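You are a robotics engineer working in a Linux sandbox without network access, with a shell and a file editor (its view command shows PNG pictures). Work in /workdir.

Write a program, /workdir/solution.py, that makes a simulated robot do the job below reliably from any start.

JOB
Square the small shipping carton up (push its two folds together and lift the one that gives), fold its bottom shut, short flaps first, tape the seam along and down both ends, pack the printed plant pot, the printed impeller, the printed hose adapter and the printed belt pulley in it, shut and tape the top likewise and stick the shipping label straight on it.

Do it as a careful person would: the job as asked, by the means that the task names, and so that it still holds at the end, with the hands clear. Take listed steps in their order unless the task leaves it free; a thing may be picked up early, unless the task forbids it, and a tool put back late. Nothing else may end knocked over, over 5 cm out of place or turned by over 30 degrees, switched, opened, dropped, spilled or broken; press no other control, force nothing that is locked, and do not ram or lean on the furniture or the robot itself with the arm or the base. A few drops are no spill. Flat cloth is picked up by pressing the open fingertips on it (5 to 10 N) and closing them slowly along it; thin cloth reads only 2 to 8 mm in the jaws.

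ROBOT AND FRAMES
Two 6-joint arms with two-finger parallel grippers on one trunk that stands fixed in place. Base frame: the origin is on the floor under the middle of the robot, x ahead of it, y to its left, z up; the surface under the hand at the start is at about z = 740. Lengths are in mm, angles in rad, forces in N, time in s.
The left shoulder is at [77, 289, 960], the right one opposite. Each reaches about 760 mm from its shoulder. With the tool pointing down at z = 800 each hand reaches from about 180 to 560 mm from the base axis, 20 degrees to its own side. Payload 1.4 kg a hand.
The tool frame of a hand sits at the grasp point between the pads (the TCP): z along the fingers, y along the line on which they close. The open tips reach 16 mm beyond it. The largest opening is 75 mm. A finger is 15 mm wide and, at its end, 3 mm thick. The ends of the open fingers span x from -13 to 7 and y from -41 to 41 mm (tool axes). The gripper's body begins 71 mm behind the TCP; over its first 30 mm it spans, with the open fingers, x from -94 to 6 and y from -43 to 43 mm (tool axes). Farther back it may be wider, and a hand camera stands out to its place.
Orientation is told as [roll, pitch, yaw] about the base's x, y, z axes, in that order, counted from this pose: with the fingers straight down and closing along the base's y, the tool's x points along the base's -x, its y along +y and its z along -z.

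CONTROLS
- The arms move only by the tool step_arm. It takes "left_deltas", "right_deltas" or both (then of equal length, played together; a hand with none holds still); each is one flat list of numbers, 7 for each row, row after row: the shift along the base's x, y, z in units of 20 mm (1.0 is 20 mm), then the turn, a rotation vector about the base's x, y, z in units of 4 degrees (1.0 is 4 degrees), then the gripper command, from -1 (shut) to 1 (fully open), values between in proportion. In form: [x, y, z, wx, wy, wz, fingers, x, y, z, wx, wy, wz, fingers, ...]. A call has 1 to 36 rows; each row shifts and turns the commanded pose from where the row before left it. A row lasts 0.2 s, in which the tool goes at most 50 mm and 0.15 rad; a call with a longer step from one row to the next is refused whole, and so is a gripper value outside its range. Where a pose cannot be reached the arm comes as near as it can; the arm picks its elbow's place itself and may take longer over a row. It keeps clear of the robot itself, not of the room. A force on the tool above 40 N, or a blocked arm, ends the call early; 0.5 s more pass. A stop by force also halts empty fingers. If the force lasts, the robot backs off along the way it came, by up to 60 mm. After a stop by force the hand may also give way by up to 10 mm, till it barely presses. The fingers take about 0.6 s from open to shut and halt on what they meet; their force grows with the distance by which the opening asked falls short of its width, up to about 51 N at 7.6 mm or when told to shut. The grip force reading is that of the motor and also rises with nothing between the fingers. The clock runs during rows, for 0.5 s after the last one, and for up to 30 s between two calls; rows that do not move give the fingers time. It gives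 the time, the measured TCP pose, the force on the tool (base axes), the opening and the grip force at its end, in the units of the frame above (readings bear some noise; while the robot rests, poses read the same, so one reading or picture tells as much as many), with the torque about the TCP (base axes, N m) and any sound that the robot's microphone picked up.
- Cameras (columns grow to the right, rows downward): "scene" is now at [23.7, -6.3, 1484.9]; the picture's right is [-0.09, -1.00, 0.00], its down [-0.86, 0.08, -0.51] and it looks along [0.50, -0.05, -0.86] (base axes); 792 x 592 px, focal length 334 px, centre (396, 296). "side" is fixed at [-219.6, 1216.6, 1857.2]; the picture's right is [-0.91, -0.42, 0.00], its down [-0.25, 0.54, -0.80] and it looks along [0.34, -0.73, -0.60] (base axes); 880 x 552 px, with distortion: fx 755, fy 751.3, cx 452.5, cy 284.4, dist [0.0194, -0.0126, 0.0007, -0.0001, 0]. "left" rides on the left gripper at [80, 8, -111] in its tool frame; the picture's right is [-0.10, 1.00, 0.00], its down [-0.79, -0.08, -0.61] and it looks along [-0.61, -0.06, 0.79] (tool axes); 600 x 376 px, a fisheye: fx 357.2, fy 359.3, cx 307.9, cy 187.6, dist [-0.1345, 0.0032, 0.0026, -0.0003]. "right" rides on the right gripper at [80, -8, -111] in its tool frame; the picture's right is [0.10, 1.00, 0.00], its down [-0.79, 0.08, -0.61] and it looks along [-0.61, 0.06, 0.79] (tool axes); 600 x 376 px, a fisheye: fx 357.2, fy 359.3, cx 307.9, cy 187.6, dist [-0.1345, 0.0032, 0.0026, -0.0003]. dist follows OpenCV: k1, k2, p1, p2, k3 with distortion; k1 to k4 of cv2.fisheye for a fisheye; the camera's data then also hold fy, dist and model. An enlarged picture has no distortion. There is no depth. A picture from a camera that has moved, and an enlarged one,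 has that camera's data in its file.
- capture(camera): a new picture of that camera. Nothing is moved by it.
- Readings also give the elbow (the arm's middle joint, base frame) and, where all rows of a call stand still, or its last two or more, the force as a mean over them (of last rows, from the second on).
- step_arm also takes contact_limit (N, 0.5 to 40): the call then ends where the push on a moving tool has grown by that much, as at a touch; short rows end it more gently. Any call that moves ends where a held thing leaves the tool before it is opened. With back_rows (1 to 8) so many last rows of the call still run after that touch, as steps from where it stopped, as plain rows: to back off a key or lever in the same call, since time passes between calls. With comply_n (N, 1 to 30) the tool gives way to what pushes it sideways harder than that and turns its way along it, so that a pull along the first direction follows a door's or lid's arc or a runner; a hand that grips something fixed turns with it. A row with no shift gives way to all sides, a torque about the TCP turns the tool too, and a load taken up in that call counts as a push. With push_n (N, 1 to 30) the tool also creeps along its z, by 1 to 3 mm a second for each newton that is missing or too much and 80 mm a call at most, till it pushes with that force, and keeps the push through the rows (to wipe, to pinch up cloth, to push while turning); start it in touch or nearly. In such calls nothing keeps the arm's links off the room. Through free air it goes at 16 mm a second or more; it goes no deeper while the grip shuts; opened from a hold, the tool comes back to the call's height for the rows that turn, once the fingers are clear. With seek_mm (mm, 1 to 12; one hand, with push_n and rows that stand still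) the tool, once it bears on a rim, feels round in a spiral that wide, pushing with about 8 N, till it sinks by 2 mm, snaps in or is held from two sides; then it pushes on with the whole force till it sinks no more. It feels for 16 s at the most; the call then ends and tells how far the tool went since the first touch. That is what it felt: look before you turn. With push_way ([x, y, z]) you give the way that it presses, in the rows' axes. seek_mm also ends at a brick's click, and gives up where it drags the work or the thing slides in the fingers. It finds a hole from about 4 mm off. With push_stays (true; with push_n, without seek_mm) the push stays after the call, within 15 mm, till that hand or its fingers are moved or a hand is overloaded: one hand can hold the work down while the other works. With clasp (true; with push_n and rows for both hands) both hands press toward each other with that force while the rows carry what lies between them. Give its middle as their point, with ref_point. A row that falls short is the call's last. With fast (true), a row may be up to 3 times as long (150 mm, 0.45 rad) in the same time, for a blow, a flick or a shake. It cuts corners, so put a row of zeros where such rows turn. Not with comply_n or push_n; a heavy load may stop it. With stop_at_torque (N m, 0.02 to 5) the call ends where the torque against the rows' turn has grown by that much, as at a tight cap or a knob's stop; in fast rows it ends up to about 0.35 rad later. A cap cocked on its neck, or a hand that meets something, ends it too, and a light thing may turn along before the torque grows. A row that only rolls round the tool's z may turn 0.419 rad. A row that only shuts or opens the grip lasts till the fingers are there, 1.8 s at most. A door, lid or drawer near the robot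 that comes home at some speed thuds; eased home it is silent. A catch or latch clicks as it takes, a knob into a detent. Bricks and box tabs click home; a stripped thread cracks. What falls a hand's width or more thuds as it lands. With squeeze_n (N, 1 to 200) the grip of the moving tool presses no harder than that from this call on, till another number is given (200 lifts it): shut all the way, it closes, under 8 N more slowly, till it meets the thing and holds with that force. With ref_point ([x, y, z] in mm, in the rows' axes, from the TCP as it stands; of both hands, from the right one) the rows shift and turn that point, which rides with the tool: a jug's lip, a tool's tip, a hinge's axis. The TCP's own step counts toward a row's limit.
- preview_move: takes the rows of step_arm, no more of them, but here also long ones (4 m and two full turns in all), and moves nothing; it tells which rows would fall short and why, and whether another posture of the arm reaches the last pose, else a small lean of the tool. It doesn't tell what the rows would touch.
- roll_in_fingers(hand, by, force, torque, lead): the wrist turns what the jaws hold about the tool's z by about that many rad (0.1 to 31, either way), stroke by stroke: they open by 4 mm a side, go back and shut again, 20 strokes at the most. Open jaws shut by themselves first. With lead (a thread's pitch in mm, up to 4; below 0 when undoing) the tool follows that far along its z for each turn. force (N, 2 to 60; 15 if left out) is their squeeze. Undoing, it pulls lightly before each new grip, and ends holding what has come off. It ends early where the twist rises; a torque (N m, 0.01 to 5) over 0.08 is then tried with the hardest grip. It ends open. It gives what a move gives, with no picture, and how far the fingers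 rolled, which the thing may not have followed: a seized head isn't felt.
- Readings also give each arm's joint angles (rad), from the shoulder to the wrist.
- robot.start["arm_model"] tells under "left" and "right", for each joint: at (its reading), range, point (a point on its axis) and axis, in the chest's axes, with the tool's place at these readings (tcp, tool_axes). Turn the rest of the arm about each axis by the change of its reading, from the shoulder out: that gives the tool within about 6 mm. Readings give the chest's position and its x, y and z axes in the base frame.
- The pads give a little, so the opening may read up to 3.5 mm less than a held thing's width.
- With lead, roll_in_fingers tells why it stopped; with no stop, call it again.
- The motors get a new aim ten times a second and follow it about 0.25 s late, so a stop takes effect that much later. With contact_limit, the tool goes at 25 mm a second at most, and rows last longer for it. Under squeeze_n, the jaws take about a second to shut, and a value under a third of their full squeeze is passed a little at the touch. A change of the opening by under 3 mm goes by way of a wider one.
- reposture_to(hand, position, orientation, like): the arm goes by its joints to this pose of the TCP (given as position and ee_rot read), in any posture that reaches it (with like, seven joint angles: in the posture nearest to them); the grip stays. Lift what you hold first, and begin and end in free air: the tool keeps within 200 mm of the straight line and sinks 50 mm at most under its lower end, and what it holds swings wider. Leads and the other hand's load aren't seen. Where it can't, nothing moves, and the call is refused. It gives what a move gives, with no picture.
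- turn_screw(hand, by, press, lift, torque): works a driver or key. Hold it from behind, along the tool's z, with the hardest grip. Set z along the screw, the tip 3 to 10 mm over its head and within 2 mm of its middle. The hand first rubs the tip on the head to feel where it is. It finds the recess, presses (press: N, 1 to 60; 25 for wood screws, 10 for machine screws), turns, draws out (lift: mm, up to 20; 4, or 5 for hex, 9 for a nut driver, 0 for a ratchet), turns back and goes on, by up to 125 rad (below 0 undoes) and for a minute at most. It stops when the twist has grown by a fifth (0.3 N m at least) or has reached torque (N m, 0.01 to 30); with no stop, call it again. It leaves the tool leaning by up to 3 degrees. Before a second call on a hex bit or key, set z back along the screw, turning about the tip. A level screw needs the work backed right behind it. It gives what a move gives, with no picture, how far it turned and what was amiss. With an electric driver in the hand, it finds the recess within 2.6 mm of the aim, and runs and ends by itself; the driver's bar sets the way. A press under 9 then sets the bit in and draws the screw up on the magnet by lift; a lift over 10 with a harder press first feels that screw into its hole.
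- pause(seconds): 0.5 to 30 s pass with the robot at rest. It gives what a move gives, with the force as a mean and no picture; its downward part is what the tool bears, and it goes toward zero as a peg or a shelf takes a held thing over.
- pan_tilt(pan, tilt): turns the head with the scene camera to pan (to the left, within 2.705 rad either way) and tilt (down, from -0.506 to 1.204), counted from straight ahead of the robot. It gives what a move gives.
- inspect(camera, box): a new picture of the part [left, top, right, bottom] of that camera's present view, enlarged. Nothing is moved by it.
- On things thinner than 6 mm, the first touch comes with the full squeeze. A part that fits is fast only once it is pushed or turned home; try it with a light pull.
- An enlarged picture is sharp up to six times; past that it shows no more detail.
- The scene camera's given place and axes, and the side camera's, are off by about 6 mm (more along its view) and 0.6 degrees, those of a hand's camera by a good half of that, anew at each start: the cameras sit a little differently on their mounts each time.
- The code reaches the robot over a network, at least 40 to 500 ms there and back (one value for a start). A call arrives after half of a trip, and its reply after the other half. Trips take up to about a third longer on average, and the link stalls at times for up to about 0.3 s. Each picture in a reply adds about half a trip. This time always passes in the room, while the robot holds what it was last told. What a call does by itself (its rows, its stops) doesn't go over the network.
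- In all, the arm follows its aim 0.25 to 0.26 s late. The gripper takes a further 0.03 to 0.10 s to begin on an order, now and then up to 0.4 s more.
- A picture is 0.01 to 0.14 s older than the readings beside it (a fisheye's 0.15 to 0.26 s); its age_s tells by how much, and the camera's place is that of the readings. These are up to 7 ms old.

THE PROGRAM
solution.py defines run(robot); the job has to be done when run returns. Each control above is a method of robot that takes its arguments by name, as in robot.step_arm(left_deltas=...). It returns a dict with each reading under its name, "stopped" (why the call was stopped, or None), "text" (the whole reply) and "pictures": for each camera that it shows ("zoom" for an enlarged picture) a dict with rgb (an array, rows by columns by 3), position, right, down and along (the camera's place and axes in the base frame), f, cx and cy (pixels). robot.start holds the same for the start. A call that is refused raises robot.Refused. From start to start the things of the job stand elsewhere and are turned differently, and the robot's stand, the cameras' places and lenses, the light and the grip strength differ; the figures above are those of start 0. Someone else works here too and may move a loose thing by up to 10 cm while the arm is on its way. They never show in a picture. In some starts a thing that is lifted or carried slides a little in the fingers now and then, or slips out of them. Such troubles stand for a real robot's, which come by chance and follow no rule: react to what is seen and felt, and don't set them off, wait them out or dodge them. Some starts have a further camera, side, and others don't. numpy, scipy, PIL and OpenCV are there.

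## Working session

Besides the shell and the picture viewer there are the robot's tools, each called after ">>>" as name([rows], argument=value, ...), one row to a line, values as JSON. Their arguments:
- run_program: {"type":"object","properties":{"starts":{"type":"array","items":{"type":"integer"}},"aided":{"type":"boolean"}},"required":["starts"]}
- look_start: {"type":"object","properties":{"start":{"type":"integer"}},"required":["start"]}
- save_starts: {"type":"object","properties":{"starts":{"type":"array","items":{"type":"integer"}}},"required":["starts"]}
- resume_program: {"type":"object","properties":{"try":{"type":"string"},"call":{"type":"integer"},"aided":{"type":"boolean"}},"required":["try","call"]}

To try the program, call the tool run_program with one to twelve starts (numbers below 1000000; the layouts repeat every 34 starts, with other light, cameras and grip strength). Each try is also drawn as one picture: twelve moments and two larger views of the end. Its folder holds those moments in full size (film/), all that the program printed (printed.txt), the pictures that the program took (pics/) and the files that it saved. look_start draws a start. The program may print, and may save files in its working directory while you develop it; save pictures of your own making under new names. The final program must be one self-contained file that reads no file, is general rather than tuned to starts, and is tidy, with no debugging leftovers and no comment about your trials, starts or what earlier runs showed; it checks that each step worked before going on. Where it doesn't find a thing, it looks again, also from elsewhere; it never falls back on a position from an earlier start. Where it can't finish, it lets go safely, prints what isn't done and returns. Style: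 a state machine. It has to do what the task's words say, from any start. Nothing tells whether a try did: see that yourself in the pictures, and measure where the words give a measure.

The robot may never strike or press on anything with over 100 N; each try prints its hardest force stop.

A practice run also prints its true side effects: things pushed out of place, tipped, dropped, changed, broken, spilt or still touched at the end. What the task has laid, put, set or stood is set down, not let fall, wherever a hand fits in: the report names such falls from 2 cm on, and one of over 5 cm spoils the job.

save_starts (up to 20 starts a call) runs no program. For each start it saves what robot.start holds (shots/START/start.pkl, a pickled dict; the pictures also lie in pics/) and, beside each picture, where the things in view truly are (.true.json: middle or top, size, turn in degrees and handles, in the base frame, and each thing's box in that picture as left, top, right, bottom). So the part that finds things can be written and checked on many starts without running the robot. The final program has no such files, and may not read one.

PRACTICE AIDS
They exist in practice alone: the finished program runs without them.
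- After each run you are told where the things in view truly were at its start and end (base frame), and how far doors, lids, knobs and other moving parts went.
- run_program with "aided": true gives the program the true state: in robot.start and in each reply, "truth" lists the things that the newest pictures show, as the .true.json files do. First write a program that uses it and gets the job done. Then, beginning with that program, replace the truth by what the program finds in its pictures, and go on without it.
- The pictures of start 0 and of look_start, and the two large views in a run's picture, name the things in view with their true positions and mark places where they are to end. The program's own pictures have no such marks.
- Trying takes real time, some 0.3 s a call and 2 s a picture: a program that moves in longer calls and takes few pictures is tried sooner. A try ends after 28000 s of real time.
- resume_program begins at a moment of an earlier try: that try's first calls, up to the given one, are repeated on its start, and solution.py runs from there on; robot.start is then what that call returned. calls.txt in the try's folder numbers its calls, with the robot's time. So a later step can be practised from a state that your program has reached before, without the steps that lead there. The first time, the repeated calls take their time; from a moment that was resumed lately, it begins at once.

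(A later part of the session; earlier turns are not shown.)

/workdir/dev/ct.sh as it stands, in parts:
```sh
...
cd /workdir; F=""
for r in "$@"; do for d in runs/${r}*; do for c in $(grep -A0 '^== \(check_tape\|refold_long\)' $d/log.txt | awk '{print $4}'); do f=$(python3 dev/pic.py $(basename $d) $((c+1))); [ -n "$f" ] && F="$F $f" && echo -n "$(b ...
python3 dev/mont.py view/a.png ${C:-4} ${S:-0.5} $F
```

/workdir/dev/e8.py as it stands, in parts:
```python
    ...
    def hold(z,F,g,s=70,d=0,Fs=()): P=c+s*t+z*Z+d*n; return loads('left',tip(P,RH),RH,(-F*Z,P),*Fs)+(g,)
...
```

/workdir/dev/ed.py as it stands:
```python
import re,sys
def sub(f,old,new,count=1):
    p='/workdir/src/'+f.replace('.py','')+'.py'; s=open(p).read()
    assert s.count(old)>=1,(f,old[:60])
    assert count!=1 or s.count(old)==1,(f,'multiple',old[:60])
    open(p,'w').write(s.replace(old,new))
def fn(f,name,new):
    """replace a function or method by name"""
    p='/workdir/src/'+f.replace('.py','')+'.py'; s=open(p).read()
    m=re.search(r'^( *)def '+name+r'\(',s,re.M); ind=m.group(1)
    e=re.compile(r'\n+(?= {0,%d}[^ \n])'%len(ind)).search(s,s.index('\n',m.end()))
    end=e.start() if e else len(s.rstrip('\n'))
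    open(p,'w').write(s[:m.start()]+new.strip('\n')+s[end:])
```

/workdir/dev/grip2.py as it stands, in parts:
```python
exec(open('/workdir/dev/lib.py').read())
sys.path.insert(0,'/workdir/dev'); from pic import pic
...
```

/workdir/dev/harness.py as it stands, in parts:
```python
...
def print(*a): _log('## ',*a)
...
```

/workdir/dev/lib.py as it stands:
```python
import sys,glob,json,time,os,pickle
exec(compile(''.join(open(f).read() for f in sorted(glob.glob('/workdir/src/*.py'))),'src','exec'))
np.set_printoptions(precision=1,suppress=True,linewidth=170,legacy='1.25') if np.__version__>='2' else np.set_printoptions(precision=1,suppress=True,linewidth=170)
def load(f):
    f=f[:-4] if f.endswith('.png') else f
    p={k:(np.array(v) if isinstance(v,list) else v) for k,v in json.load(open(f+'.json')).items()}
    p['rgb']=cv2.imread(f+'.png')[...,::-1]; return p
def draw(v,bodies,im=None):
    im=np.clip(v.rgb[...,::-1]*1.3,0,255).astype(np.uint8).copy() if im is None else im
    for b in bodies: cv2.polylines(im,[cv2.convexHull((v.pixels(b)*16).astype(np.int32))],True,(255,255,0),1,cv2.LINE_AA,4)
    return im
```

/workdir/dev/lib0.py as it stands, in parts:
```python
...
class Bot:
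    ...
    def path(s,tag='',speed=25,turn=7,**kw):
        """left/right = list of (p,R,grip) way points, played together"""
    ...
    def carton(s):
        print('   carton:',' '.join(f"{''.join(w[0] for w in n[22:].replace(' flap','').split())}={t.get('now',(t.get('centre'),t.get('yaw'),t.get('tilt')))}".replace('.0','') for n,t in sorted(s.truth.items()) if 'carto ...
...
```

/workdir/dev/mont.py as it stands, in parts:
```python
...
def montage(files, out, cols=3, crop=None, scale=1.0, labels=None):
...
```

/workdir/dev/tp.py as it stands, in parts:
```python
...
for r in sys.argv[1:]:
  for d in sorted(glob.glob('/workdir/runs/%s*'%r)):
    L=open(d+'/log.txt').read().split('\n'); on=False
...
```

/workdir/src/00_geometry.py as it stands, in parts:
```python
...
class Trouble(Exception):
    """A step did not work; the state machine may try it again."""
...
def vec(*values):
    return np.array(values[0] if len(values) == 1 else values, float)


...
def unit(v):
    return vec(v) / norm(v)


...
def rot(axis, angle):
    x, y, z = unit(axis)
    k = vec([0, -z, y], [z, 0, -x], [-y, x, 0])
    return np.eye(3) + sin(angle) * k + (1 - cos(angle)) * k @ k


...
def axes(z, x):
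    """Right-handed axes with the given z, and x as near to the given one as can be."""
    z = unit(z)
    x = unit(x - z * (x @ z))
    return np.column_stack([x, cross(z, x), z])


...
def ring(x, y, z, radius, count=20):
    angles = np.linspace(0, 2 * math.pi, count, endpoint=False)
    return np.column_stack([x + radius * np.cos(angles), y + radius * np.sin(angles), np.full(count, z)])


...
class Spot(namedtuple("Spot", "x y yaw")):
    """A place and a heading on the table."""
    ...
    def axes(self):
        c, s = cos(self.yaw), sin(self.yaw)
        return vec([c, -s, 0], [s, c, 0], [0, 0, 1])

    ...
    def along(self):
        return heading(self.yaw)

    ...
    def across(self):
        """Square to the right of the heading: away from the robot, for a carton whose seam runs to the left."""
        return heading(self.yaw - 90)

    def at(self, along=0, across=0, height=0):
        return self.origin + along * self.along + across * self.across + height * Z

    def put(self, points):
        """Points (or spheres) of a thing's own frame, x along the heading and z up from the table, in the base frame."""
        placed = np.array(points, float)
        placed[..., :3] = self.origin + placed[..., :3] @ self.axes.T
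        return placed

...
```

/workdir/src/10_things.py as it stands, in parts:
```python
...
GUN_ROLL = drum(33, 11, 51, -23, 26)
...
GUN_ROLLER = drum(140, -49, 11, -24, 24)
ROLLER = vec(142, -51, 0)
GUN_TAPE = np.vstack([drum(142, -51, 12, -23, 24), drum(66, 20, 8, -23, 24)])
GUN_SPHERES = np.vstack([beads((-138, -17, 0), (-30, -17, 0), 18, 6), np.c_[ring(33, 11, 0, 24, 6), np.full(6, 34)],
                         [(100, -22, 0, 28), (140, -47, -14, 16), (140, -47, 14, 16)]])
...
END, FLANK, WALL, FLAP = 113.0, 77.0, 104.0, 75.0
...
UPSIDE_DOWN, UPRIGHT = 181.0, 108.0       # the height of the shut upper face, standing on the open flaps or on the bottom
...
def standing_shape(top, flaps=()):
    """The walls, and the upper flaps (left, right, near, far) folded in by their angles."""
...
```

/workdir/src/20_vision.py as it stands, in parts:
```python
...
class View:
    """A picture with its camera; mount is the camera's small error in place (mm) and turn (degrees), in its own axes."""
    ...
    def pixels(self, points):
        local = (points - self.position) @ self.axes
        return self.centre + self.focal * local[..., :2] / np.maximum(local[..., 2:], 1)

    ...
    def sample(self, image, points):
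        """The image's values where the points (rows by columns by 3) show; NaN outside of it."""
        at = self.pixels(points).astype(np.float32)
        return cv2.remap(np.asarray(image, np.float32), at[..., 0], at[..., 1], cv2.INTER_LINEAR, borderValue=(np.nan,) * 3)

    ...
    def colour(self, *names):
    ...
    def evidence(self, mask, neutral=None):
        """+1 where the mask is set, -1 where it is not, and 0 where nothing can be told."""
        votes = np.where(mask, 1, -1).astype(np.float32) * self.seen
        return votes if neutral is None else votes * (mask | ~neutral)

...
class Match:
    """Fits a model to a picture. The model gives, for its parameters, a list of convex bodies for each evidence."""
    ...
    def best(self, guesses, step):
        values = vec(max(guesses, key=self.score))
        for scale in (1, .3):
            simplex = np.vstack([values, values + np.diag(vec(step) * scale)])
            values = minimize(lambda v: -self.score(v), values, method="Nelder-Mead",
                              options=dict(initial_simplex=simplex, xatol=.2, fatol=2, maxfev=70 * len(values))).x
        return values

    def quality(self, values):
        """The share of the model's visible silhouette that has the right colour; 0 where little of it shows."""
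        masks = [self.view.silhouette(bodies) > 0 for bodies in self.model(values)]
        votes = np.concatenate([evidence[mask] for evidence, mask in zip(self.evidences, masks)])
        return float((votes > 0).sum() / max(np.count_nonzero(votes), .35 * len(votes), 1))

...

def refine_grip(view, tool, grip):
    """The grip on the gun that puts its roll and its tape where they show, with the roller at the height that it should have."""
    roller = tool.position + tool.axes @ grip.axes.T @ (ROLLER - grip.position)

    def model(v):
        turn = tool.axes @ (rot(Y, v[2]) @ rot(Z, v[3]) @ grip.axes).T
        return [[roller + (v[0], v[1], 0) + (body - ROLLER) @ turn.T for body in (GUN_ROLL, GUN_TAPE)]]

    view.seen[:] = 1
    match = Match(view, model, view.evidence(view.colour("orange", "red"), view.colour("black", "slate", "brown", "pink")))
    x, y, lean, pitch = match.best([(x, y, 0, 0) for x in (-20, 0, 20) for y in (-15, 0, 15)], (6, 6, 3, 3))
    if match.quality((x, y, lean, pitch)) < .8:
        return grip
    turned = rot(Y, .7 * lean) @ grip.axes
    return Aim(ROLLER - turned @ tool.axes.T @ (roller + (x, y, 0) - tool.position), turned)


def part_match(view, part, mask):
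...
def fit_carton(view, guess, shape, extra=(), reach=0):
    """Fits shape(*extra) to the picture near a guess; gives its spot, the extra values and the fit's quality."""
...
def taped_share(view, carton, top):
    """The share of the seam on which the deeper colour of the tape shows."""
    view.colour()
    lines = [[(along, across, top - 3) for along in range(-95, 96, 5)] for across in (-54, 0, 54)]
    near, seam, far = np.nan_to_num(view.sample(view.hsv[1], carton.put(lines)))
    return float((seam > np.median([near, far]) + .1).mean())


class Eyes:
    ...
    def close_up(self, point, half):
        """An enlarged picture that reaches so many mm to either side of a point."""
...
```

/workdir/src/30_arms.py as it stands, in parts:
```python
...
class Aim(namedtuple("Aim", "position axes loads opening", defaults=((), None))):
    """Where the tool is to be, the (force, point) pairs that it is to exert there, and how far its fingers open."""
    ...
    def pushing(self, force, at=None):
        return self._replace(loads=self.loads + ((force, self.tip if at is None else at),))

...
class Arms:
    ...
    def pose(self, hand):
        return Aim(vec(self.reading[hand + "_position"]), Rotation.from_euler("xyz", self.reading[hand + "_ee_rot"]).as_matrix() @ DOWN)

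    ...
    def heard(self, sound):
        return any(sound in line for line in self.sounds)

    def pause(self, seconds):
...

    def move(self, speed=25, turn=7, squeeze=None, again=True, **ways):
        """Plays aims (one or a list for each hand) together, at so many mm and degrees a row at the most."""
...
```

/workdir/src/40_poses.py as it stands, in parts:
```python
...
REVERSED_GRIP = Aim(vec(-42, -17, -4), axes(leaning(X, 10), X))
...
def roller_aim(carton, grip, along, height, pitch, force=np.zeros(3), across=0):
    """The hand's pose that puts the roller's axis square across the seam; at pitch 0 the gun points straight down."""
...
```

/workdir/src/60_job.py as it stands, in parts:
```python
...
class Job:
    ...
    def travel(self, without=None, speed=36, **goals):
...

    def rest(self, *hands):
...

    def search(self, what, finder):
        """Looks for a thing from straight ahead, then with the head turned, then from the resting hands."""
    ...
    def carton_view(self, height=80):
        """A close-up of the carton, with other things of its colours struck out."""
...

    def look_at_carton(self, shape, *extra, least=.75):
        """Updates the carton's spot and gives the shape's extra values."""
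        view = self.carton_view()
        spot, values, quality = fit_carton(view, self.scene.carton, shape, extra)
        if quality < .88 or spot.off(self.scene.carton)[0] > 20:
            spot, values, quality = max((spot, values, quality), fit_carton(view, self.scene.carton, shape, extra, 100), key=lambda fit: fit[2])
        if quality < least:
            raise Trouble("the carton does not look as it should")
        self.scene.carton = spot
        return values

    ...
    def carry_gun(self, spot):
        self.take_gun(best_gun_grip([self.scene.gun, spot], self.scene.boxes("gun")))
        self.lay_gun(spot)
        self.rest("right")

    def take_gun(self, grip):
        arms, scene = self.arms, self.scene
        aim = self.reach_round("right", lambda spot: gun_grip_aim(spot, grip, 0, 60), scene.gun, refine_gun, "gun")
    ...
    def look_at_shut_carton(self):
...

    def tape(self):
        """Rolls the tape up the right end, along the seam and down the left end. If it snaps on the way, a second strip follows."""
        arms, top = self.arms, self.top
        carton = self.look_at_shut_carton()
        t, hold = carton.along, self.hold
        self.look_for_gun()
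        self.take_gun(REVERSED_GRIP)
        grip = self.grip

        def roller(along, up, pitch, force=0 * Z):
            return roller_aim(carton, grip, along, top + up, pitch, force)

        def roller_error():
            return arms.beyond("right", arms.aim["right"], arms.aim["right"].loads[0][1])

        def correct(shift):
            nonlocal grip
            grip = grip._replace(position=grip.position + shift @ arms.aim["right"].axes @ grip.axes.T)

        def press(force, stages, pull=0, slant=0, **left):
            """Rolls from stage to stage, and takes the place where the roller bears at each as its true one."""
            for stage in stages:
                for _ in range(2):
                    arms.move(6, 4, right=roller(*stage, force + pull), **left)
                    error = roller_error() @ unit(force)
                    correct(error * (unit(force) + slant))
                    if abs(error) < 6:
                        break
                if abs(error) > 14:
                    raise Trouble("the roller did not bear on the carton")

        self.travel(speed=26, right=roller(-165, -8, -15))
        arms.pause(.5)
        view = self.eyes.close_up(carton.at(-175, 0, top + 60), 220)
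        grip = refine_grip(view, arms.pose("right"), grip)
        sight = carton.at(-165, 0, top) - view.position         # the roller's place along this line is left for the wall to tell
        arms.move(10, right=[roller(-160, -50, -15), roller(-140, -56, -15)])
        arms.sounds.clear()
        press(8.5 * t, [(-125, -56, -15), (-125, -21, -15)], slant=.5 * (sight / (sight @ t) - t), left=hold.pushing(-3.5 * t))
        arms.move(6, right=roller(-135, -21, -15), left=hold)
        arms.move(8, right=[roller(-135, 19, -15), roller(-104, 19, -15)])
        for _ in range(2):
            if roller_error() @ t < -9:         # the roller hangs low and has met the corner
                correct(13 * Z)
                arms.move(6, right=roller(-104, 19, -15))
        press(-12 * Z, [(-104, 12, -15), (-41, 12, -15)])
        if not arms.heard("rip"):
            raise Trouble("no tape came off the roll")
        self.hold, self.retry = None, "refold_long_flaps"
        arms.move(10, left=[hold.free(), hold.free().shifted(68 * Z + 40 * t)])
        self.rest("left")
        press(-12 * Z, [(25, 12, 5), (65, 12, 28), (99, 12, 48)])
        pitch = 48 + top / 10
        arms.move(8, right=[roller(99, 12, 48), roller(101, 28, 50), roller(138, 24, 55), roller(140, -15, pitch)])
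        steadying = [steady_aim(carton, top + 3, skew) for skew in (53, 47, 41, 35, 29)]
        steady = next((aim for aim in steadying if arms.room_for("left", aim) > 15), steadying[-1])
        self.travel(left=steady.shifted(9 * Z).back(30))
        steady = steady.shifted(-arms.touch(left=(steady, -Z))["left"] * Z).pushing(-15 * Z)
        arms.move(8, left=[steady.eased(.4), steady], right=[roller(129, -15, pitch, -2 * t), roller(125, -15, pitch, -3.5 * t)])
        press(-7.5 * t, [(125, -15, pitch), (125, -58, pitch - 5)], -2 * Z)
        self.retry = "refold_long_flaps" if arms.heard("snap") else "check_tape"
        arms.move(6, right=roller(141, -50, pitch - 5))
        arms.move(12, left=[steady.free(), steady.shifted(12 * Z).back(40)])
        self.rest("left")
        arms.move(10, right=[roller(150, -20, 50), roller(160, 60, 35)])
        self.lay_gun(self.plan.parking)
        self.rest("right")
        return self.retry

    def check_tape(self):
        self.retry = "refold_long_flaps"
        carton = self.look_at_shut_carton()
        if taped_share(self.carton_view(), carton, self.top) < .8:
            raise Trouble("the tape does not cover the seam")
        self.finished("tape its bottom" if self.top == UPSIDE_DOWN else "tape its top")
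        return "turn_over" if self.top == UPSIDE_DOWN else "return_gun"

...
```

View /workdir/view/a.png

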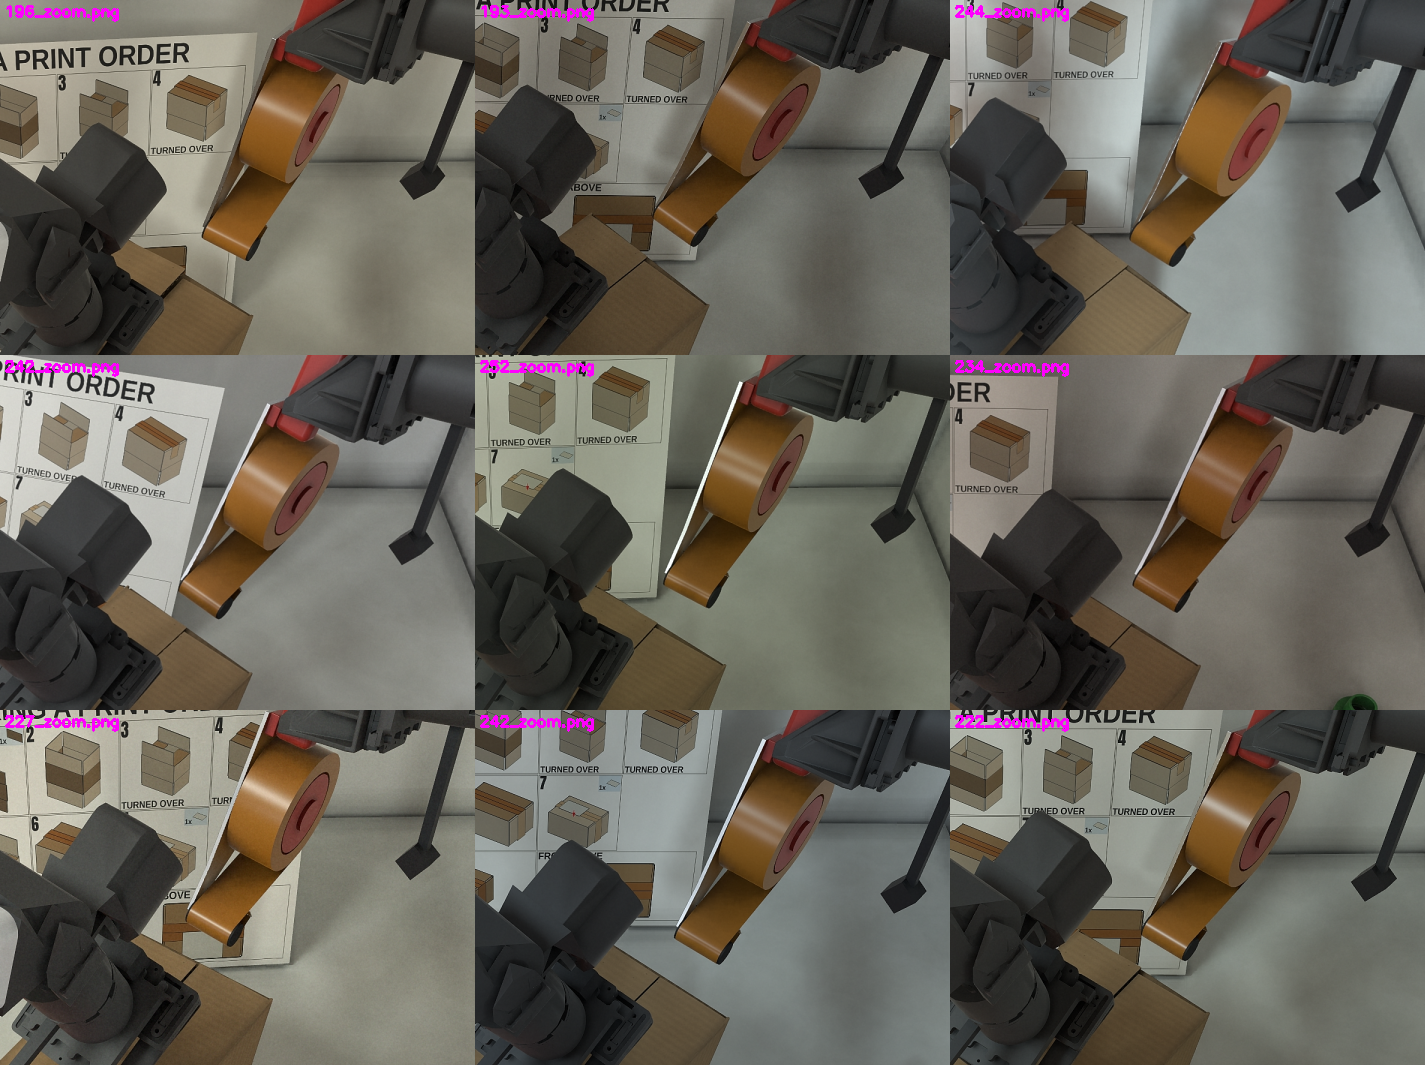

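```bash
cd /workdir; cat > /tmp/e.py <<'E'
import sys; sys.path.insert(0,'/workdir/dev')
from ed import *
sub('60_job','''        grip = self.grip

        def roller(along, up, pitch, force=0 * Z):
            return roller_aim(carton, grip, along, top + up, pitch, force)
''','''        grip, aside = self.grip, 0

        def roller(along, up, pitch, force=0 * Z):
            return roller_aim(carton, grip, along, top + up, pitch, force, aside)
''')
sub('60_job','''        def press(force, stages, pull=0, slant=0, **left):
            """Rolls from stage to stage, and takes the place where the roller bears at each as its true one."""
            for stage in stages:
                for _ in range(2):
                    arms.move(6, 4, right=roller(*stage, force + pull), **left)
                    error = roller_error() @ unit(force)
                    correct(error * (unit(force) + slant))
                    if abs(error) < 6:
                        break
                if abs(error) > 14:
                    raise Trouble("the roller did not bear on the carton")

        self.travel(speed=26, right=roller(-165, -8, -15))
        arms.pause(.5)
        view = self.eyes.close_up(carton.at(-175, 0, top + 60), 220)
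        grip = refine_grip(view, arms.pose("right"), grip)
        sight = carton.at(-165, 0, top) - view.position         # the roller's place along this line is left for the wall to tell
''','''        def sighted(along):
            return refine_grip(self.eyes.close_up(carton.at(along - 10, 0, top + 60), 220), arms.pose("right"), grip)

        def press(stage, force, pull=0, slant=0, **left):
            """Rolls on to a stage, and takes the place where the roller bears as its true one, but for what the left hand yields."""
            for _ in range(2):
                arms.move(6, 4, right=roller(*stage, force + pull), **left)
                error = (roller_error() - bool(left) * (arms.pose("left").tip - held)) @ unit(force)
                correct(error * (unit(force) + slant))
                if abs(error) < 6:
                    break
            if abs(error) > 14:
                raise Trouble("the roller did not bear on the carton")

        self.travel(speed=26, right=roller(-165, -8, -15))
        arms.pause(.5)
        grip, held = sighted(-165), arms.pose("left").tip
        sight = carton.at(-165, 0, top) - self.eyes.camera.position         # the roller's place along this line is left for the wall to tell
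''')
sub('60_job','''        press(8.5 * t, [(-125, -56, -15), (-125, -21, -15)], slant=.5 * (sight / (sight @ t) - t), left=hold.pushing(-3.5 * t))
''','''        press((-125, -56, -15), 8.5 * t, slant=.5 * (sight / (sight @ t) - t), left=hold.pushing(-3.5 * t))
        press((-125, -21, -15), 8.5 * t, left=hold.pushing(-5 * t))
''')
sub('60_job','''        press(-12 * Z, [(-104, 12, -15), (-41, 12, -15)])
''','''        for along in (-104, -41):
            press((along, 12, -15), -12 * Z)
''')
sub('60_job','''        press(-12 * Z, [(25, 12, 5), (65, 12, 28), (99, 12, 48)])
''','''        carton, grip = self.look_at_shut_carton(), sighted(-55)
        t = carton.along
        for stage in ((25, 12, 5), (65, 12, 28), (99, 12, 48)):
            aside = 2 - .7 * roller_error() @ carton.across
            press(stage, -12 * Z)
''')
sub('60_job','''        press(-7.5 * t, [(125, -15, pitch), (125, -58, pitch - 5)], -2 * Z)
        self.retry = "refold_long_flaps" if arms.heard("snap") else "check_tape"
''','''        for stage in ((125, -15, pitch), (125, -58, pitch - 5)):
            press(stage, -7.5 * t, -2 * Z)
        self.retry = "check_tape"
''')
sub('60_job','''        self.rest("right")
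        return self.retry

    def check_tape(self):''','''        self.rest("right")
        return "check_tape"

    def check_tape(self):''')
sub('60_job','''        if taped_share(self.carton_view(), carton, self.top) < .8:
            raise Trouble("the tape does not cover the seam")
''','''        view = self.carton_view()
        if taped_share(view, carton, (-102, self.top - 3), (102, self.top - 3)) < .93:
            raise Trouble("the tape does not cover the seam")
        if taped_share(view, carton, (END - 2, self.top - 14), (END - 2, self.top - 34)) < .7:
            raise Trouble("the tape does not go down the end")
''')
fn('20_vision','taped_share','''def taped_share(view, carton, start, end):
    """The share of the carton's middle line, between two points (along, up), on which the deeper colour of the tape shows."""
    view.colour()
    lines = [[(along, across, up) for along, up in np.linspace(start, end, 40)] for across in (-54, 0, 54)]
    near, middle, far = np.nan_to_num(view.sample(view.hsv[1], carton.put(lines)))
    return float((middle > np.median([near, far]) + .1).mean())
''')
E
python3 /tmp/e.py; cat > dev/cts.py <<'E'
# cts.py runs: tape measures from the close-ups after taping
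exec(open('/workdir/dev/lib.py').read()); sys.path.insert(0,'/workdir/dev'); from pic import pic
import re
for r in sys.argv[1:]:
  for d in sorted(glob.glob('/workdir/runs/%s*'%r)):
    L=open(d+'/log.txt').read(); n=os.path.basename(d)
    for m in re.finditer(r'== (?:check_tape|refold_long_flaps) call (\d+)\n +> fit_carton #\d+ (-?\d+),(-?\d+),(-?\d+).*?C \S+,(\d+) ',L):
        if not L[:m.start()].rsplit('== ',1)[-1].startswith('tape'): continue
        top=UPSIDE_DOWN if int(m[5])>830 else UPRIGHT
        v=View(load(pic(n,int(m[1])+1))); v.white=np.median(v.rgb.reshape(-1,3)[v.rgb.reshape(-1,3).min(1)>.75*v.rgb.reshape(-1,3).max(1)],0)
        c,_,q=fit_carton(v,Spot(*map(float,m.groups()[1:4])),lambda:standing_shape(top))
        def prof(pts):
            g=[[(a,-k,z) for k in range(-60,61)] for a,z in pts]; s=np.nan_to_num(v.sample(v.hsv[1],c.put(g))); b=np.median(s[:,np.r_[0:10,111:121]]); mk=s>b+.12
            return ['%d'%(np.flatnonzero(x).mean()-60) if x.sum()>30 else '-' for x in mk]
        down=prof([(END-2,top-k) for k in range(10,80,5)])
        print(n,m[1],'seam %.2f end %.2f'%(taped_share(v,c,(-102,top-3),(102,top-3)),taped_share(v,c,(END-2,top-14),(END-2,top-34))),' '.join(prof([(a,top-3) for a in (-100,-70,-40,0,40,70,100)])),'| down',down[2],10+5*max([i for i,x in enumerate(down) if x!='-']+[-2]))
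E
python3 dev/cts.py 109 111; ./mk turn_over
```

```text
109_start0 197 seam 1.00 end 1.00 -1 -1 0 0 1 1 2 | down 5 70
109_start11 193 seam 1.00 end 1.00 -2 -2 -2 -1 -1 -1 -1 | down 4 75
109_start15 243 seam 0.20 end 0.00 - 4 - - - - - | down - 75
109_start15 308 seam 0.97 end 1.00 - 0 0 0 0 1 1 | down 5 70
109_start16 242 seam 0.80 end 1.00 -1 -1 0 0 0 - - | down 3 65
109_start16 305 seam 0.80 end 1.00 -1 0 0 0 1 - - | down 3 65
109_start16 376 seam 0.80 end 1.00 -1 0 0 0 1 - - | down 3 65
109_start16 438 seam 0.80 end 1.00 0 0 0 0 0 - - | down 2 65
109_start17 249 seam 1.00 end 1.00 0 0 0 0 0 0 0 | down 3 70
109_start2 229 seam 1.00 end 1.00 -1 0 0 0 0 0 0 | down 3 70
109_start3 225 seam 0.80 end 0.00 3 3 2 1 0 - - | down - 0
109_start4 243 seam 1.00 end 1.00 0 0 0 0 0 0 0 | down 3 70
109_start8 220 seam 1.00 end 1.00 2 2 1 1 0 0 0 | down 4 75
111_start0 489 seam 1.00 end 1.00 -2 -1 0 0 0 1 2 | down 5 75
111_start0 550 seam 1.00 end 1.00 -1 -1 0 0 0 1 1 | down 3 75
10:54:51
```

>>> resume_program(try="109_start16", call=187, aided=true)

```text
start 16: the program ran to its end; ended at 970 s after 277 calls; force stops 0; side effects: none; picture: runs/114_start16/film.png
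truly, at the start (base frame, mm): small shipping carton middle [515.0, 75.0, 742.0], turned -101.0 degrees; printed plant pot middle [428.0, 347.0, 764.0], turned -81.0 degrees; small shipping carton inside top [472.0, 84.0, 818.0], turned -101.0 degrees; printed impeller middle [437.0, 246.0, 753.0], turned 29.0 degrees; printed hose adapter middle [360.0, -237.0, 759.0], turned -86.0 degrees; printed belt pulley middle [372.0, -363.0, 751.0], turned -109.0 degrees; shipping label middle [573.0, 331.0, 815.0], turned -36.0 degrees; small shipping carton back bottom flap middle [400.0, -55.0, 751.0], turned to 0.0 degrees (shut 90.0, open 0.0); small shipping carton right bottom flap middle [397.0, -91.0, 744.0], turned to -0.0 degrees (shut 90.0, open 0.0); cooling duct middle [405.0, 532.0, 750.0], turned -90.0 degrees; steel thumb nut middle [400.0, 650.0, 749.0], turned -90.0 degrees; small shipping carton back wall middle [487.0, -72.0, 751.0], turned to 178.0 degrees (shut 90.0, open 0.0); silicone heater cover middle [490.0, 520.0, 751.0], turned -90.0 degrees; small shipping carton front bottom flap middle [428.0, 92.0, 742.0], turned to 0.0 degrees (shut 90.0, open 0.0); small shipping carton left bottom flap middle [438.0, 126.0, 748.0], turned to 0.0 degrees (shut 90.0, open 0.0); small shipping carton back top flap middle [574.0, -89.0, 751.0], turned to 0.0 degrees (shut 90.0, open 0.0)
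truly, at the end (base frame, mm): small shipping carton middle [398.0, -134.0, 866.0], turned -42.0 degrees; printed plant pot middle [428.0, 347.0, 764.0], turned -81.0 degrees; small shipping carton inside top [449.0, -76.0, 911.0], turned -42.0 degrees; printed impeller middle [366.0, 308.0, 753.0], turned 129.0 degrees; printed hose adapter middle [415.0, -328.0, 759.0], turned -135.0 degrees; printed belt pulley middle [500.0, -466.0, 751.0], turned -105.0 degrees; shipping label middle [573.0, 331.0, 815.0], turned -36.0 degrees; small shipping carton front bottom flap middle [423.0, -105.0, 917.0], turned to 90.5 degrees (shut 90.0, open 0.0); small shipping carton right bottom flap middle [508.0, -127.0, 904.0], turned to 103.8 degrees (shut 90.0, open 0.0); small shipping carton back bottom flap middle [479.0, -52.0, 917.0], turned to 90.6 degrees (shut 90.0, open 0.0); small shipping carton right wall middle [535.0, -153.0, 866.0], turned to 87.4 degrees (shut 90.0, open 0.0); small shipping carton left bottom flap middle [395.0, -30.0, 907.0], turned to 99.6 degrees (shut 90.0, open 0.0)
truly, parts that move: small shipping carton back bottom flap turns from 90 (shut) to 0 (open) degrees: 0 at the start, 0 to 90.7 on the way, 90.6 at the end; small shipping carton right bottom flap turns from 90 (shut) to 0 (open) degrees: -0 at the start, -0 to 104.2 on the way, 103.8 at the end; small shipping carton back wall turns from 90 (shut) to 0 (open) degrees: 178 at the start, 92.5 to 178 on the way, 92.6 at the end; small shipping carton front bottom flap turns from 90 (shut) to 0 (open) degrees: 0 at the start, 0 to 90.6 on the way, 90.5 at the end; small shipping carton left bottom flap turns from 90 (shut) to 0 (open) degrees: 0 at the start, 0 to 99.9 on the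 way, 99.6 at the end; small shipping carton back top flap turns from 90 (shut) to 0 (open) degrees: 0 at the start, 0 to 6.9 on the way, 2 at the end; small shipping carton left wall turns from 90 (shut) to 0 (open) degrees: 87.5 at the start, 87.4 to 87.5 on the way, 87.4 at the end; small shipping carton left top flap turns from 90 (shut) to 0 (open) degrees: 0.3 at the start, 0.2 to 0.3 on the way, 0.2 at the end
```

```bash
cd /workdir; python3 dev/tp.py 114; python3 dev/cts.py 114; grep "fit_carton\|refine_grip\|taped\|##" runs/114*/log.txt | cut -c1-130
```

```text
114_start16 call 187 443 -79 137 lean [0.  0.9 0. ] roller [ 2.4 13.3 -0. ] lean [0.  1.6 0. ] roller [-19.2   8.    0. ] 
   (-4,0,2) pL2(18,-7,4) pL3(2,-2,1) ~ pL5(0,-3,-1) ~ L6(-3,0,5) (-2,-1,4) ~ p(-3,-7,-7) p(-2,-4,-1) ~ p(-17,0,2) L0 ~ p(-16,0,2) ~ p(-8,-7,-3) ~ p(-10,-13,-7) p(-10,-9,-1) (0,1,6) SNAP L0(5,1,6) p(-5,-7,-1) ~ p(-1,-3,7) (-1,-1,4) L0 SNAP (0,1,5) -> check_tap
114_start16 call 259 461 -86 144 lean [0.  0.3 0. ] roller [-1.6 14.9 -0. ] lean [0.  0.3 0. ] roller [-24.1   9.   -0. ] 
   (-1,-1,2) pL9(21,-5,4) pL9(2,-3,0) ~ pL9(0,-3,-3) ~ L11(-3,0,8) (-2,0,4) ~ p(-1,-3,-5) ~ p(-18,2,2) L1 ~ p(-16,0,-1) ~ p(-7,-4,-3) ~ p(-5,-10,-8) p(-5,-8,-1) (2,5,6) SNAP L0(6,6,5) p(0,0,0) ~ p(0,2,9) (0,2,5) L1 SNAP (0,5,5) -> check_tap
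114_start16 call 338 446 -84 139 lean [0.  0.5 0. ] roller [-1.3 15.  -0. ] lean [0.  0.9 0. ] roller [-32.2  16.2  -0. ] 
   (-2,1,1) pL10(20,-6,4) pL10(2,-1,-2) ~ pL11(0,-2,-5) L12(-3,0,4) (-3,0,1) ~ p(-5,-1,-5) ~ p(-22,4,2) ~ L0 ~ p(-20,0,-5) ~ p(-10,-7,-8) p(-9,-3,0) ~ p(-10,-12,-12) p(-10,-9,-1) (-3,5,23) L3(-24,-10,21) p(-47,-35,18) p(-30,-25,11) ##  tape: the roller did not bear on the carton -> recover c
114_start16 call 406 449 -81 139 lean [0.  0.9 0. ] roller [-0.5 13.9 -0. ] lean [0.  0.1 0. ] roller [-32.6  17.7  -0. ] 
   (-2,0,0) pL11(20,-7,2) pL11(2,-3,-2) ~ pL11(0,-3,-6) L12(-4,0,3) (-2,0,0) ~ p(-3,-3,-6) ~ p(-19,2,2) L1 ~ p(-18,-3,-6) ~ p(-11,-8,-8) p(-10,-6,-1) ~ p(-11,-14,-12) p(-11,-10,-1) (-5,3,22) L3(-26,-13,20) p(-50,-36,18) p(-30,-26,10) ##  tape: the roller did not bear on the carton -> recover c
114_start16 242 seam 0.88 end 1.00 -1 -1 0 0 0 1 - | down 3 65
114_start16 313 seam 0.88 end 1.00 -1 -1 0 0 0 1 - | down 3 65
   > fit_carton #188 443,-79,137 [] q0.96 | C 387,-135,866 y-43.0 t90 in 439,-79,911 bb=90 bt=1 bw=92 fb=90 ft=3 lb=99 lt=0 lw=87 
   > refine_grip #208 lean [0.  0.9 0. ] roller [ 2.4 13.3 -0. ]
   > fit_carton #220 444,-82,138 [] q0.95 | C 386,-135,866 y-43.0 t90 in 439,-79,911 bb=90 bw=92 fb=90 lb=99 lw=87 rb=104 rt=0 rw=
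   > refine_grip #221 lean [0.  1.6 0. ] roller [-19.2   8.    0. ]
   > fit_carton #243 462,-87,144 [] q0.97 | C 413,-146,866 y-37.0 t90 in 458,-84,911 bb=90 fb=90 lb=99 lw=87 rb=104 rw=87
   > taped_share #244 0.88
##  check_tape: the tape does not cover the seam
   > fit_carton #251 461,-87,144 [84.1] q0.95 | C 413,-146,866 y-37.0 t90 in 458,-84,911 bb=90 fb=90 lb=99 lw=87 rb=104 rw=87
   > fit_carton #260 461,-86,144 [] q0.96 | C 413,-146,866 y-37.0 t90 in 459,-84,911 bb=90 bt=1 bw=92 fb=90 ft=0 lb=99 lt=0 lw=87 
   > refine_grip #280 lean [0.  0.3 0. ] roller [-1.6 14.9 -0. ]
   > fit_carton #291 463,-87,144 [] q0.96 | C 413,-145,866 y-37.0 t90 in 459,-83,911 bb=90 bw=92 fb=90 lb=99 lw=87 rb=104 rt=0 rw=
   > refine_grip #292 lean [0.  0.3 0. ] roller [-24.1   9.   -0. ]
   > fit_carton #314 479,-90,149 [] q0.97 | C 436,-152,866 y-31.0 t90 in 475,-87,911 bb=90 fb=90 lb=99 lw=87 rb=103 rw=87
   > taped_share #315 0.88
##  check_tape: the tape does not cover the seam
   > fit_carton #322 478,-89,149 [88.8] q0.96 | C 436,-152,866 y-31.0 t90 in 475,-87,911 bb=90 fb=90 lb=99 lw=87 rb=103 rw=87
   > fit_carton #324 479,-90,149 [] q0.98 | C 436,-152,866 y-31.0 t90 in 475,-87,911 bb=90 bw=92 fb=90 lb=99 lt=0 lw=87 rb=103 rt=
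   > fit_carton #330 446,-84,139 [73.6] q0.95 | C 393,-139,866 y-42.0 t90 in 444,-81,911 bb=90 fb=90 lb=99 rb=103 rw=87
   > fit_carton #339 446,-84,139 [] q0.96 | C 393,-138,866 y-41.0 t90 in 444,-81,911 bb=90 bt=1 bw=92 fb=90 ft=0 lb=99 lt=0 lw=87 
   > refine_grip #360 lean [0.  0.5 0. ] roller [-1.3 15.  -0. ]
   > fit_carton #371 447,-85,139 [] q0.96 | C 394,-138,866 y-41.0 t90 in 444,-81,911 bb=90 bw=92 fb=90 lb=99 lw=87 rb=103 rt=0 rw=
   > refine_grip #372 lean [0.  0.9 0. ] roller [-32.2  16.2  -0. ]
##  tape: the roller did not bear on the carton
   > fit_carton #398 450,-82,138 [83.6] q0.95 | C 396,-136,866 y-42.0 t90 in 447,-78,911 bb=90 fb=90 lb=99 rb=103 rw=87
   > fit_carton #407 449,-81,139 [] q0.96 | C 397,-135,866 y-42.0 t90 in 448,-77,911 bb=90 bt=2 bw=92 fb=90 ft=0 lb=99 lt=0 lw=87 
   > refine_grip #427 lean [0.  0.9 0. ] roller [-0.5 13.9 -0. ]
   > fit_carton #438 451,-81,139 [] q0.96 | C 397,-135,866 y-42.0 t90 in 448,-77,911 bb=90 bw=92 fb=90 lb=99 lw=87 rb=103 rt=0 rw=
   > refine_grip #439 lean [0.  0.1 0. ] roller [-32.6  17.7  -0. ]
##  tape: the roller did not bear on the carton
```

```bash
cd /workdir; cat > /tmp/t.py <<'E'
exec(open('/workdir/dev/lib.py').read()); sys.path.insert(0,'/workdir/dev'); from pic import pic; from mont import montage
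ims=[]
for run,c in (('114_start16',208),('114_start16',221),('114_start16',372)):
    v=View(load(pic(run,c))); a=v.rgb.reshape(-1,3); v.white=np.median(a[a.min(1)>.75*a.max(1)],0)
    im=np.clip(v.rgb[...,::-1]*1.3,0,255).astype(np.uint8); m=im.copy()//2
    m[v.colour('orange','red')]=(0,0,255); m[v.colour('brown','pink')]=(0,120,0)
    ims+=[im,m]
montage(ims,'/workdir/view/a.png',2,scale=.7)
E
python3 /tmp/t.py
```

```text
(no output)
```

View /workdir/view/a.png

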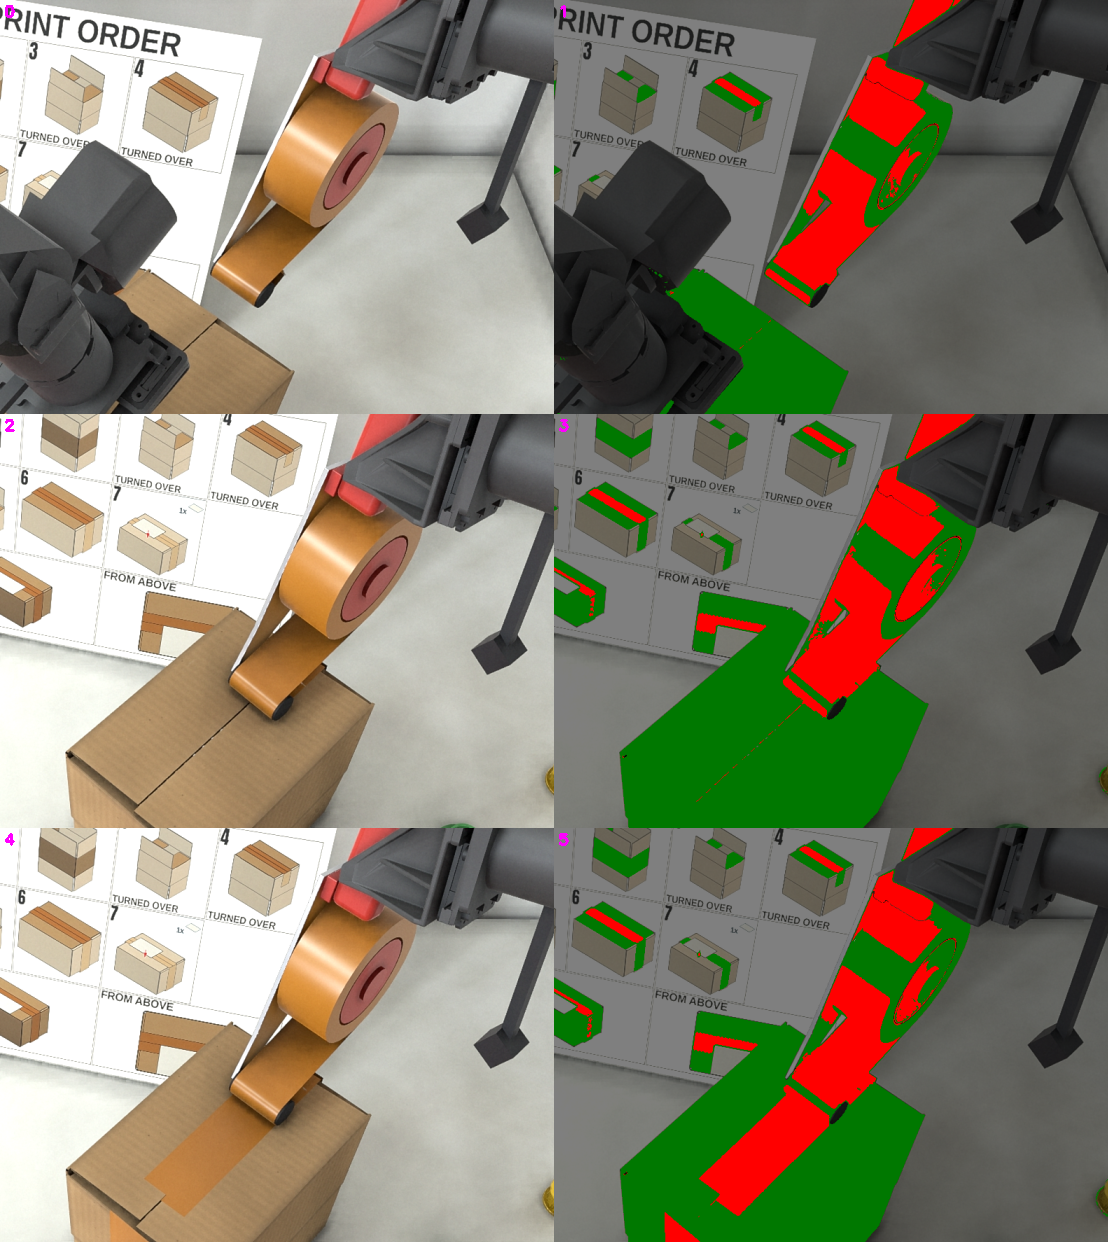

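```bash
cd /workdir; cat > /tmp/e.py <<'E'
import sys; sys.path.insert(0,'/workdir/dev')
from ed import *
sub('10_things','''ROLLER = vec(142, -51, 0)
''','''ROLLER = vec(142, -51, 0)
ROLLER_END = ring(142, -51, 25, 11)
''')
fn('20_vision','refine_grip','''def refine_grip(view, tool, grip):
    """The grip on the gun that puts its roll, its tape and its roller's black end where they show, with the roller at the height that it should have."""
    roller = tool.position + tool.axes @ grip.axes.T @ (ROLLER - grip.position)

    def model(v):
        turn = tool.axes @ (rot(Y, v[2]) @ rot(Z, v[3]) @ grip.axes).T
        return [[roller + (v[0], v[1], 0) + (body - ROLLER) @ turn.T for body in bodies] for bodies in ((GUN_ROLL, GUN_TAPE), (ROLLER_END,))]

    view.seen[:] = 1
    match = Match(view, model, view.evidence(view.colour("orange", "red"), view.colour("black", "slate", "brown", "pink")),
                  10 * view.evidence(view.colour("black")))
    x, y, lean, pitch = match.best([(x, y, 0, 0) for x in range(-30, 31, 6) for y in range(-25, 26, 5)], (4, 4, 3, 3))
    if match.quality((x, y, lean, pitch)) < .8:
        return grip
    turned = rot(Y, .7 * lean) @ grip.axes
    return Aim(ROLLER - turned @ tool.axes.T @ (roller + (x, y, 0) - tool.position), turned)
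''')
E
python3 /tmp/e.py; cat > /tmp/t.py <<'E'
exec(open('/workdir/dev/lib.py').read()); sys.path.insert(0,'/workdir/dev'); from pic import pic; from mont import montage
import re
ims=[]; best=Match.best; last={}
def b(s,*a): last['v']=best(s,*a); last['m']=s; return last['v']
Match.best=b
for d in sorted(glob.glob('/workdir/runs/109*')+glob.glob('/workdir/runs/111*')+glob.glob('/workdir/runs/114*')):
    n=os.path.basename(d); k=0; cnt=0
    for l in open(d+'/log.txt'):
        if l.startswith('== tape'): k=0
        m=re.search(r'fit_carton #\d+ (-?\d+),(-?\d+),(-?\d+).*?C \S+,(\d+) ',l)
        if m: c=Spot(*map(float,m.groups()[:3])); top=UPSIDE_DOWN if int(m[4])>830 else UPRIGHT
        m=re.search(r'refine_grip #(\d+) (.*)',l)
        if m:
            cnt+=1
            if cnt>(6 if n[:3]=='114' else 1): break
            v=View(load(pic(n,int(m[1])))); a=v.rgb.reshape(-1,3); v.white=np.median(a[a.min(1)>.75*a.max(1)],0)
            tool=roller_aim(c,REVERSED_GRIP,*((-165,top-8,-15) if k==0 else (-60,top+12,-21))); k+=1
            t0=time.time(); refine_grip(v,tool,REVERSED_GRIP); r=last['v']
            print(n,m[1],r,'t %.0f n %.0f'%(r[:2]@c.along[:2],r[:2]@c.across[:2]),'q%.2f'%last['m'].quality(r),'%.1fs'%(time.time()-t0),'| old',m[2])
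            im=draw(v,sum(last['m'].model(r),[])); u,w=v.pixels(last['m'].model(r)[1][0]).mean(0).astype(int); ims.append(im[max(0,w-300):w+50,max(0,u-130):u+200])
montage(ims,'/workdir/view/a.png',6,scale=.8)
E
python3 /tmp/t.py
```

```text
109_start0 165 [  1.1 -12.1   5.3  -2.2] t -9 n -9 q0.94 0.2s | old lean [0. 5. 0.] roller [  6.  -15.7  -0. ]
109_start11 160 [20.9  9.3  3.1  0.2] t -7 n 22 q0.95 0.2s | old lean [0.  2.6 0. ] roller [1.7 2.8 0. ]
109_start15 207 [-5.9 10.2  3.4  0.7] t 11 n 3 q0.94 0.2s | old lean [0.  3.3 0. ] roller [-13.9   4.2   0. ]
109_start16 208 [-4.9 13.   1.7  3.4] t 12 n 6 q0.93 0.2s | old lean [0.  0.6 0. ] roller [ 2.4 13.4 -0. ]
109_start17 217 [13.5  1.   4.7  2.1] t -10 n 9 q0.95 0.2s | old lean [0.  2.2 0. ] roller [-2.2 -2.2 -0. ]
109_start2 197 [3.8 6.4 1.  0.2] t 1 n 7 q0.96 0.2s | old lean [0.  0.4 0. ] roller [ 0.1  2.8 -0. ]
109_start3 192 [37.6  1.8  0.2 -2.6] t -29 n 25 q0.93 0.2s | old lean [ 0.  -0.6  0. ] roller [ 4.2 18.4  0. ]
109_start4 210 [  7.6 -12.2   4.4   2.1] t -14 n -4 q0.95 0.2s | old lean [0.  2.5 0. ] roller [ 1.4 -9.2 -0. ]
109_start8 187 [16.  -6.   2.4  0.1] t -16 n 6 q0.92 0.2s | old lean [0.  1.9 0. ] roller [ 0.5  5.2 -0. ]
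111_start0 457 [  5.2 -15.9   5.9   1.1] t -14 n -9 q0.94 0.2s | old lean [0.  4.6 0. ] roller [  3.3 -18.    0. ]
114_start16 208 [-4.  10.6  0.5  0.9] t 10 n 5 q0.93 0.2s | old lean [0.  0.9 0. ] roller [ 2.4 13.3 -0. ]
114_start16 221 [-30.7  10.7   1.9   0.2] t 30 n -13 q0.96 0.2s | old lean [0.  1.6 0. ] roller [-19.2   8.    0. ]
114_start16 280 [-2.5 12.8  0.4  2.6] t 10 n 9 q0.92 0.2s | old lean [0.  0.3 0. ] roller [-1.6 14.9 -0. ]
114_start16 292 [-28.    9.7   1.8  -1.2] t 28 n -9 q0.95 0.2s | old lean [0.  0.3 0. ] roller [-24.1   9.   -0. ]
114_start16 360 [-6.1 16.5  0.7  1.4] t 15 n 8 q0.94 0.2s | old lean [0.  0.5 0. ] roller [-1.3 15.  -0. ]
114_start16 372 [-22.2   9.6   2.4  -0.8] t 23 n -7 q0.97 0.2s | old lean [0.  0.9 0. ] roller [-32.2  16.2  -0. ]
```

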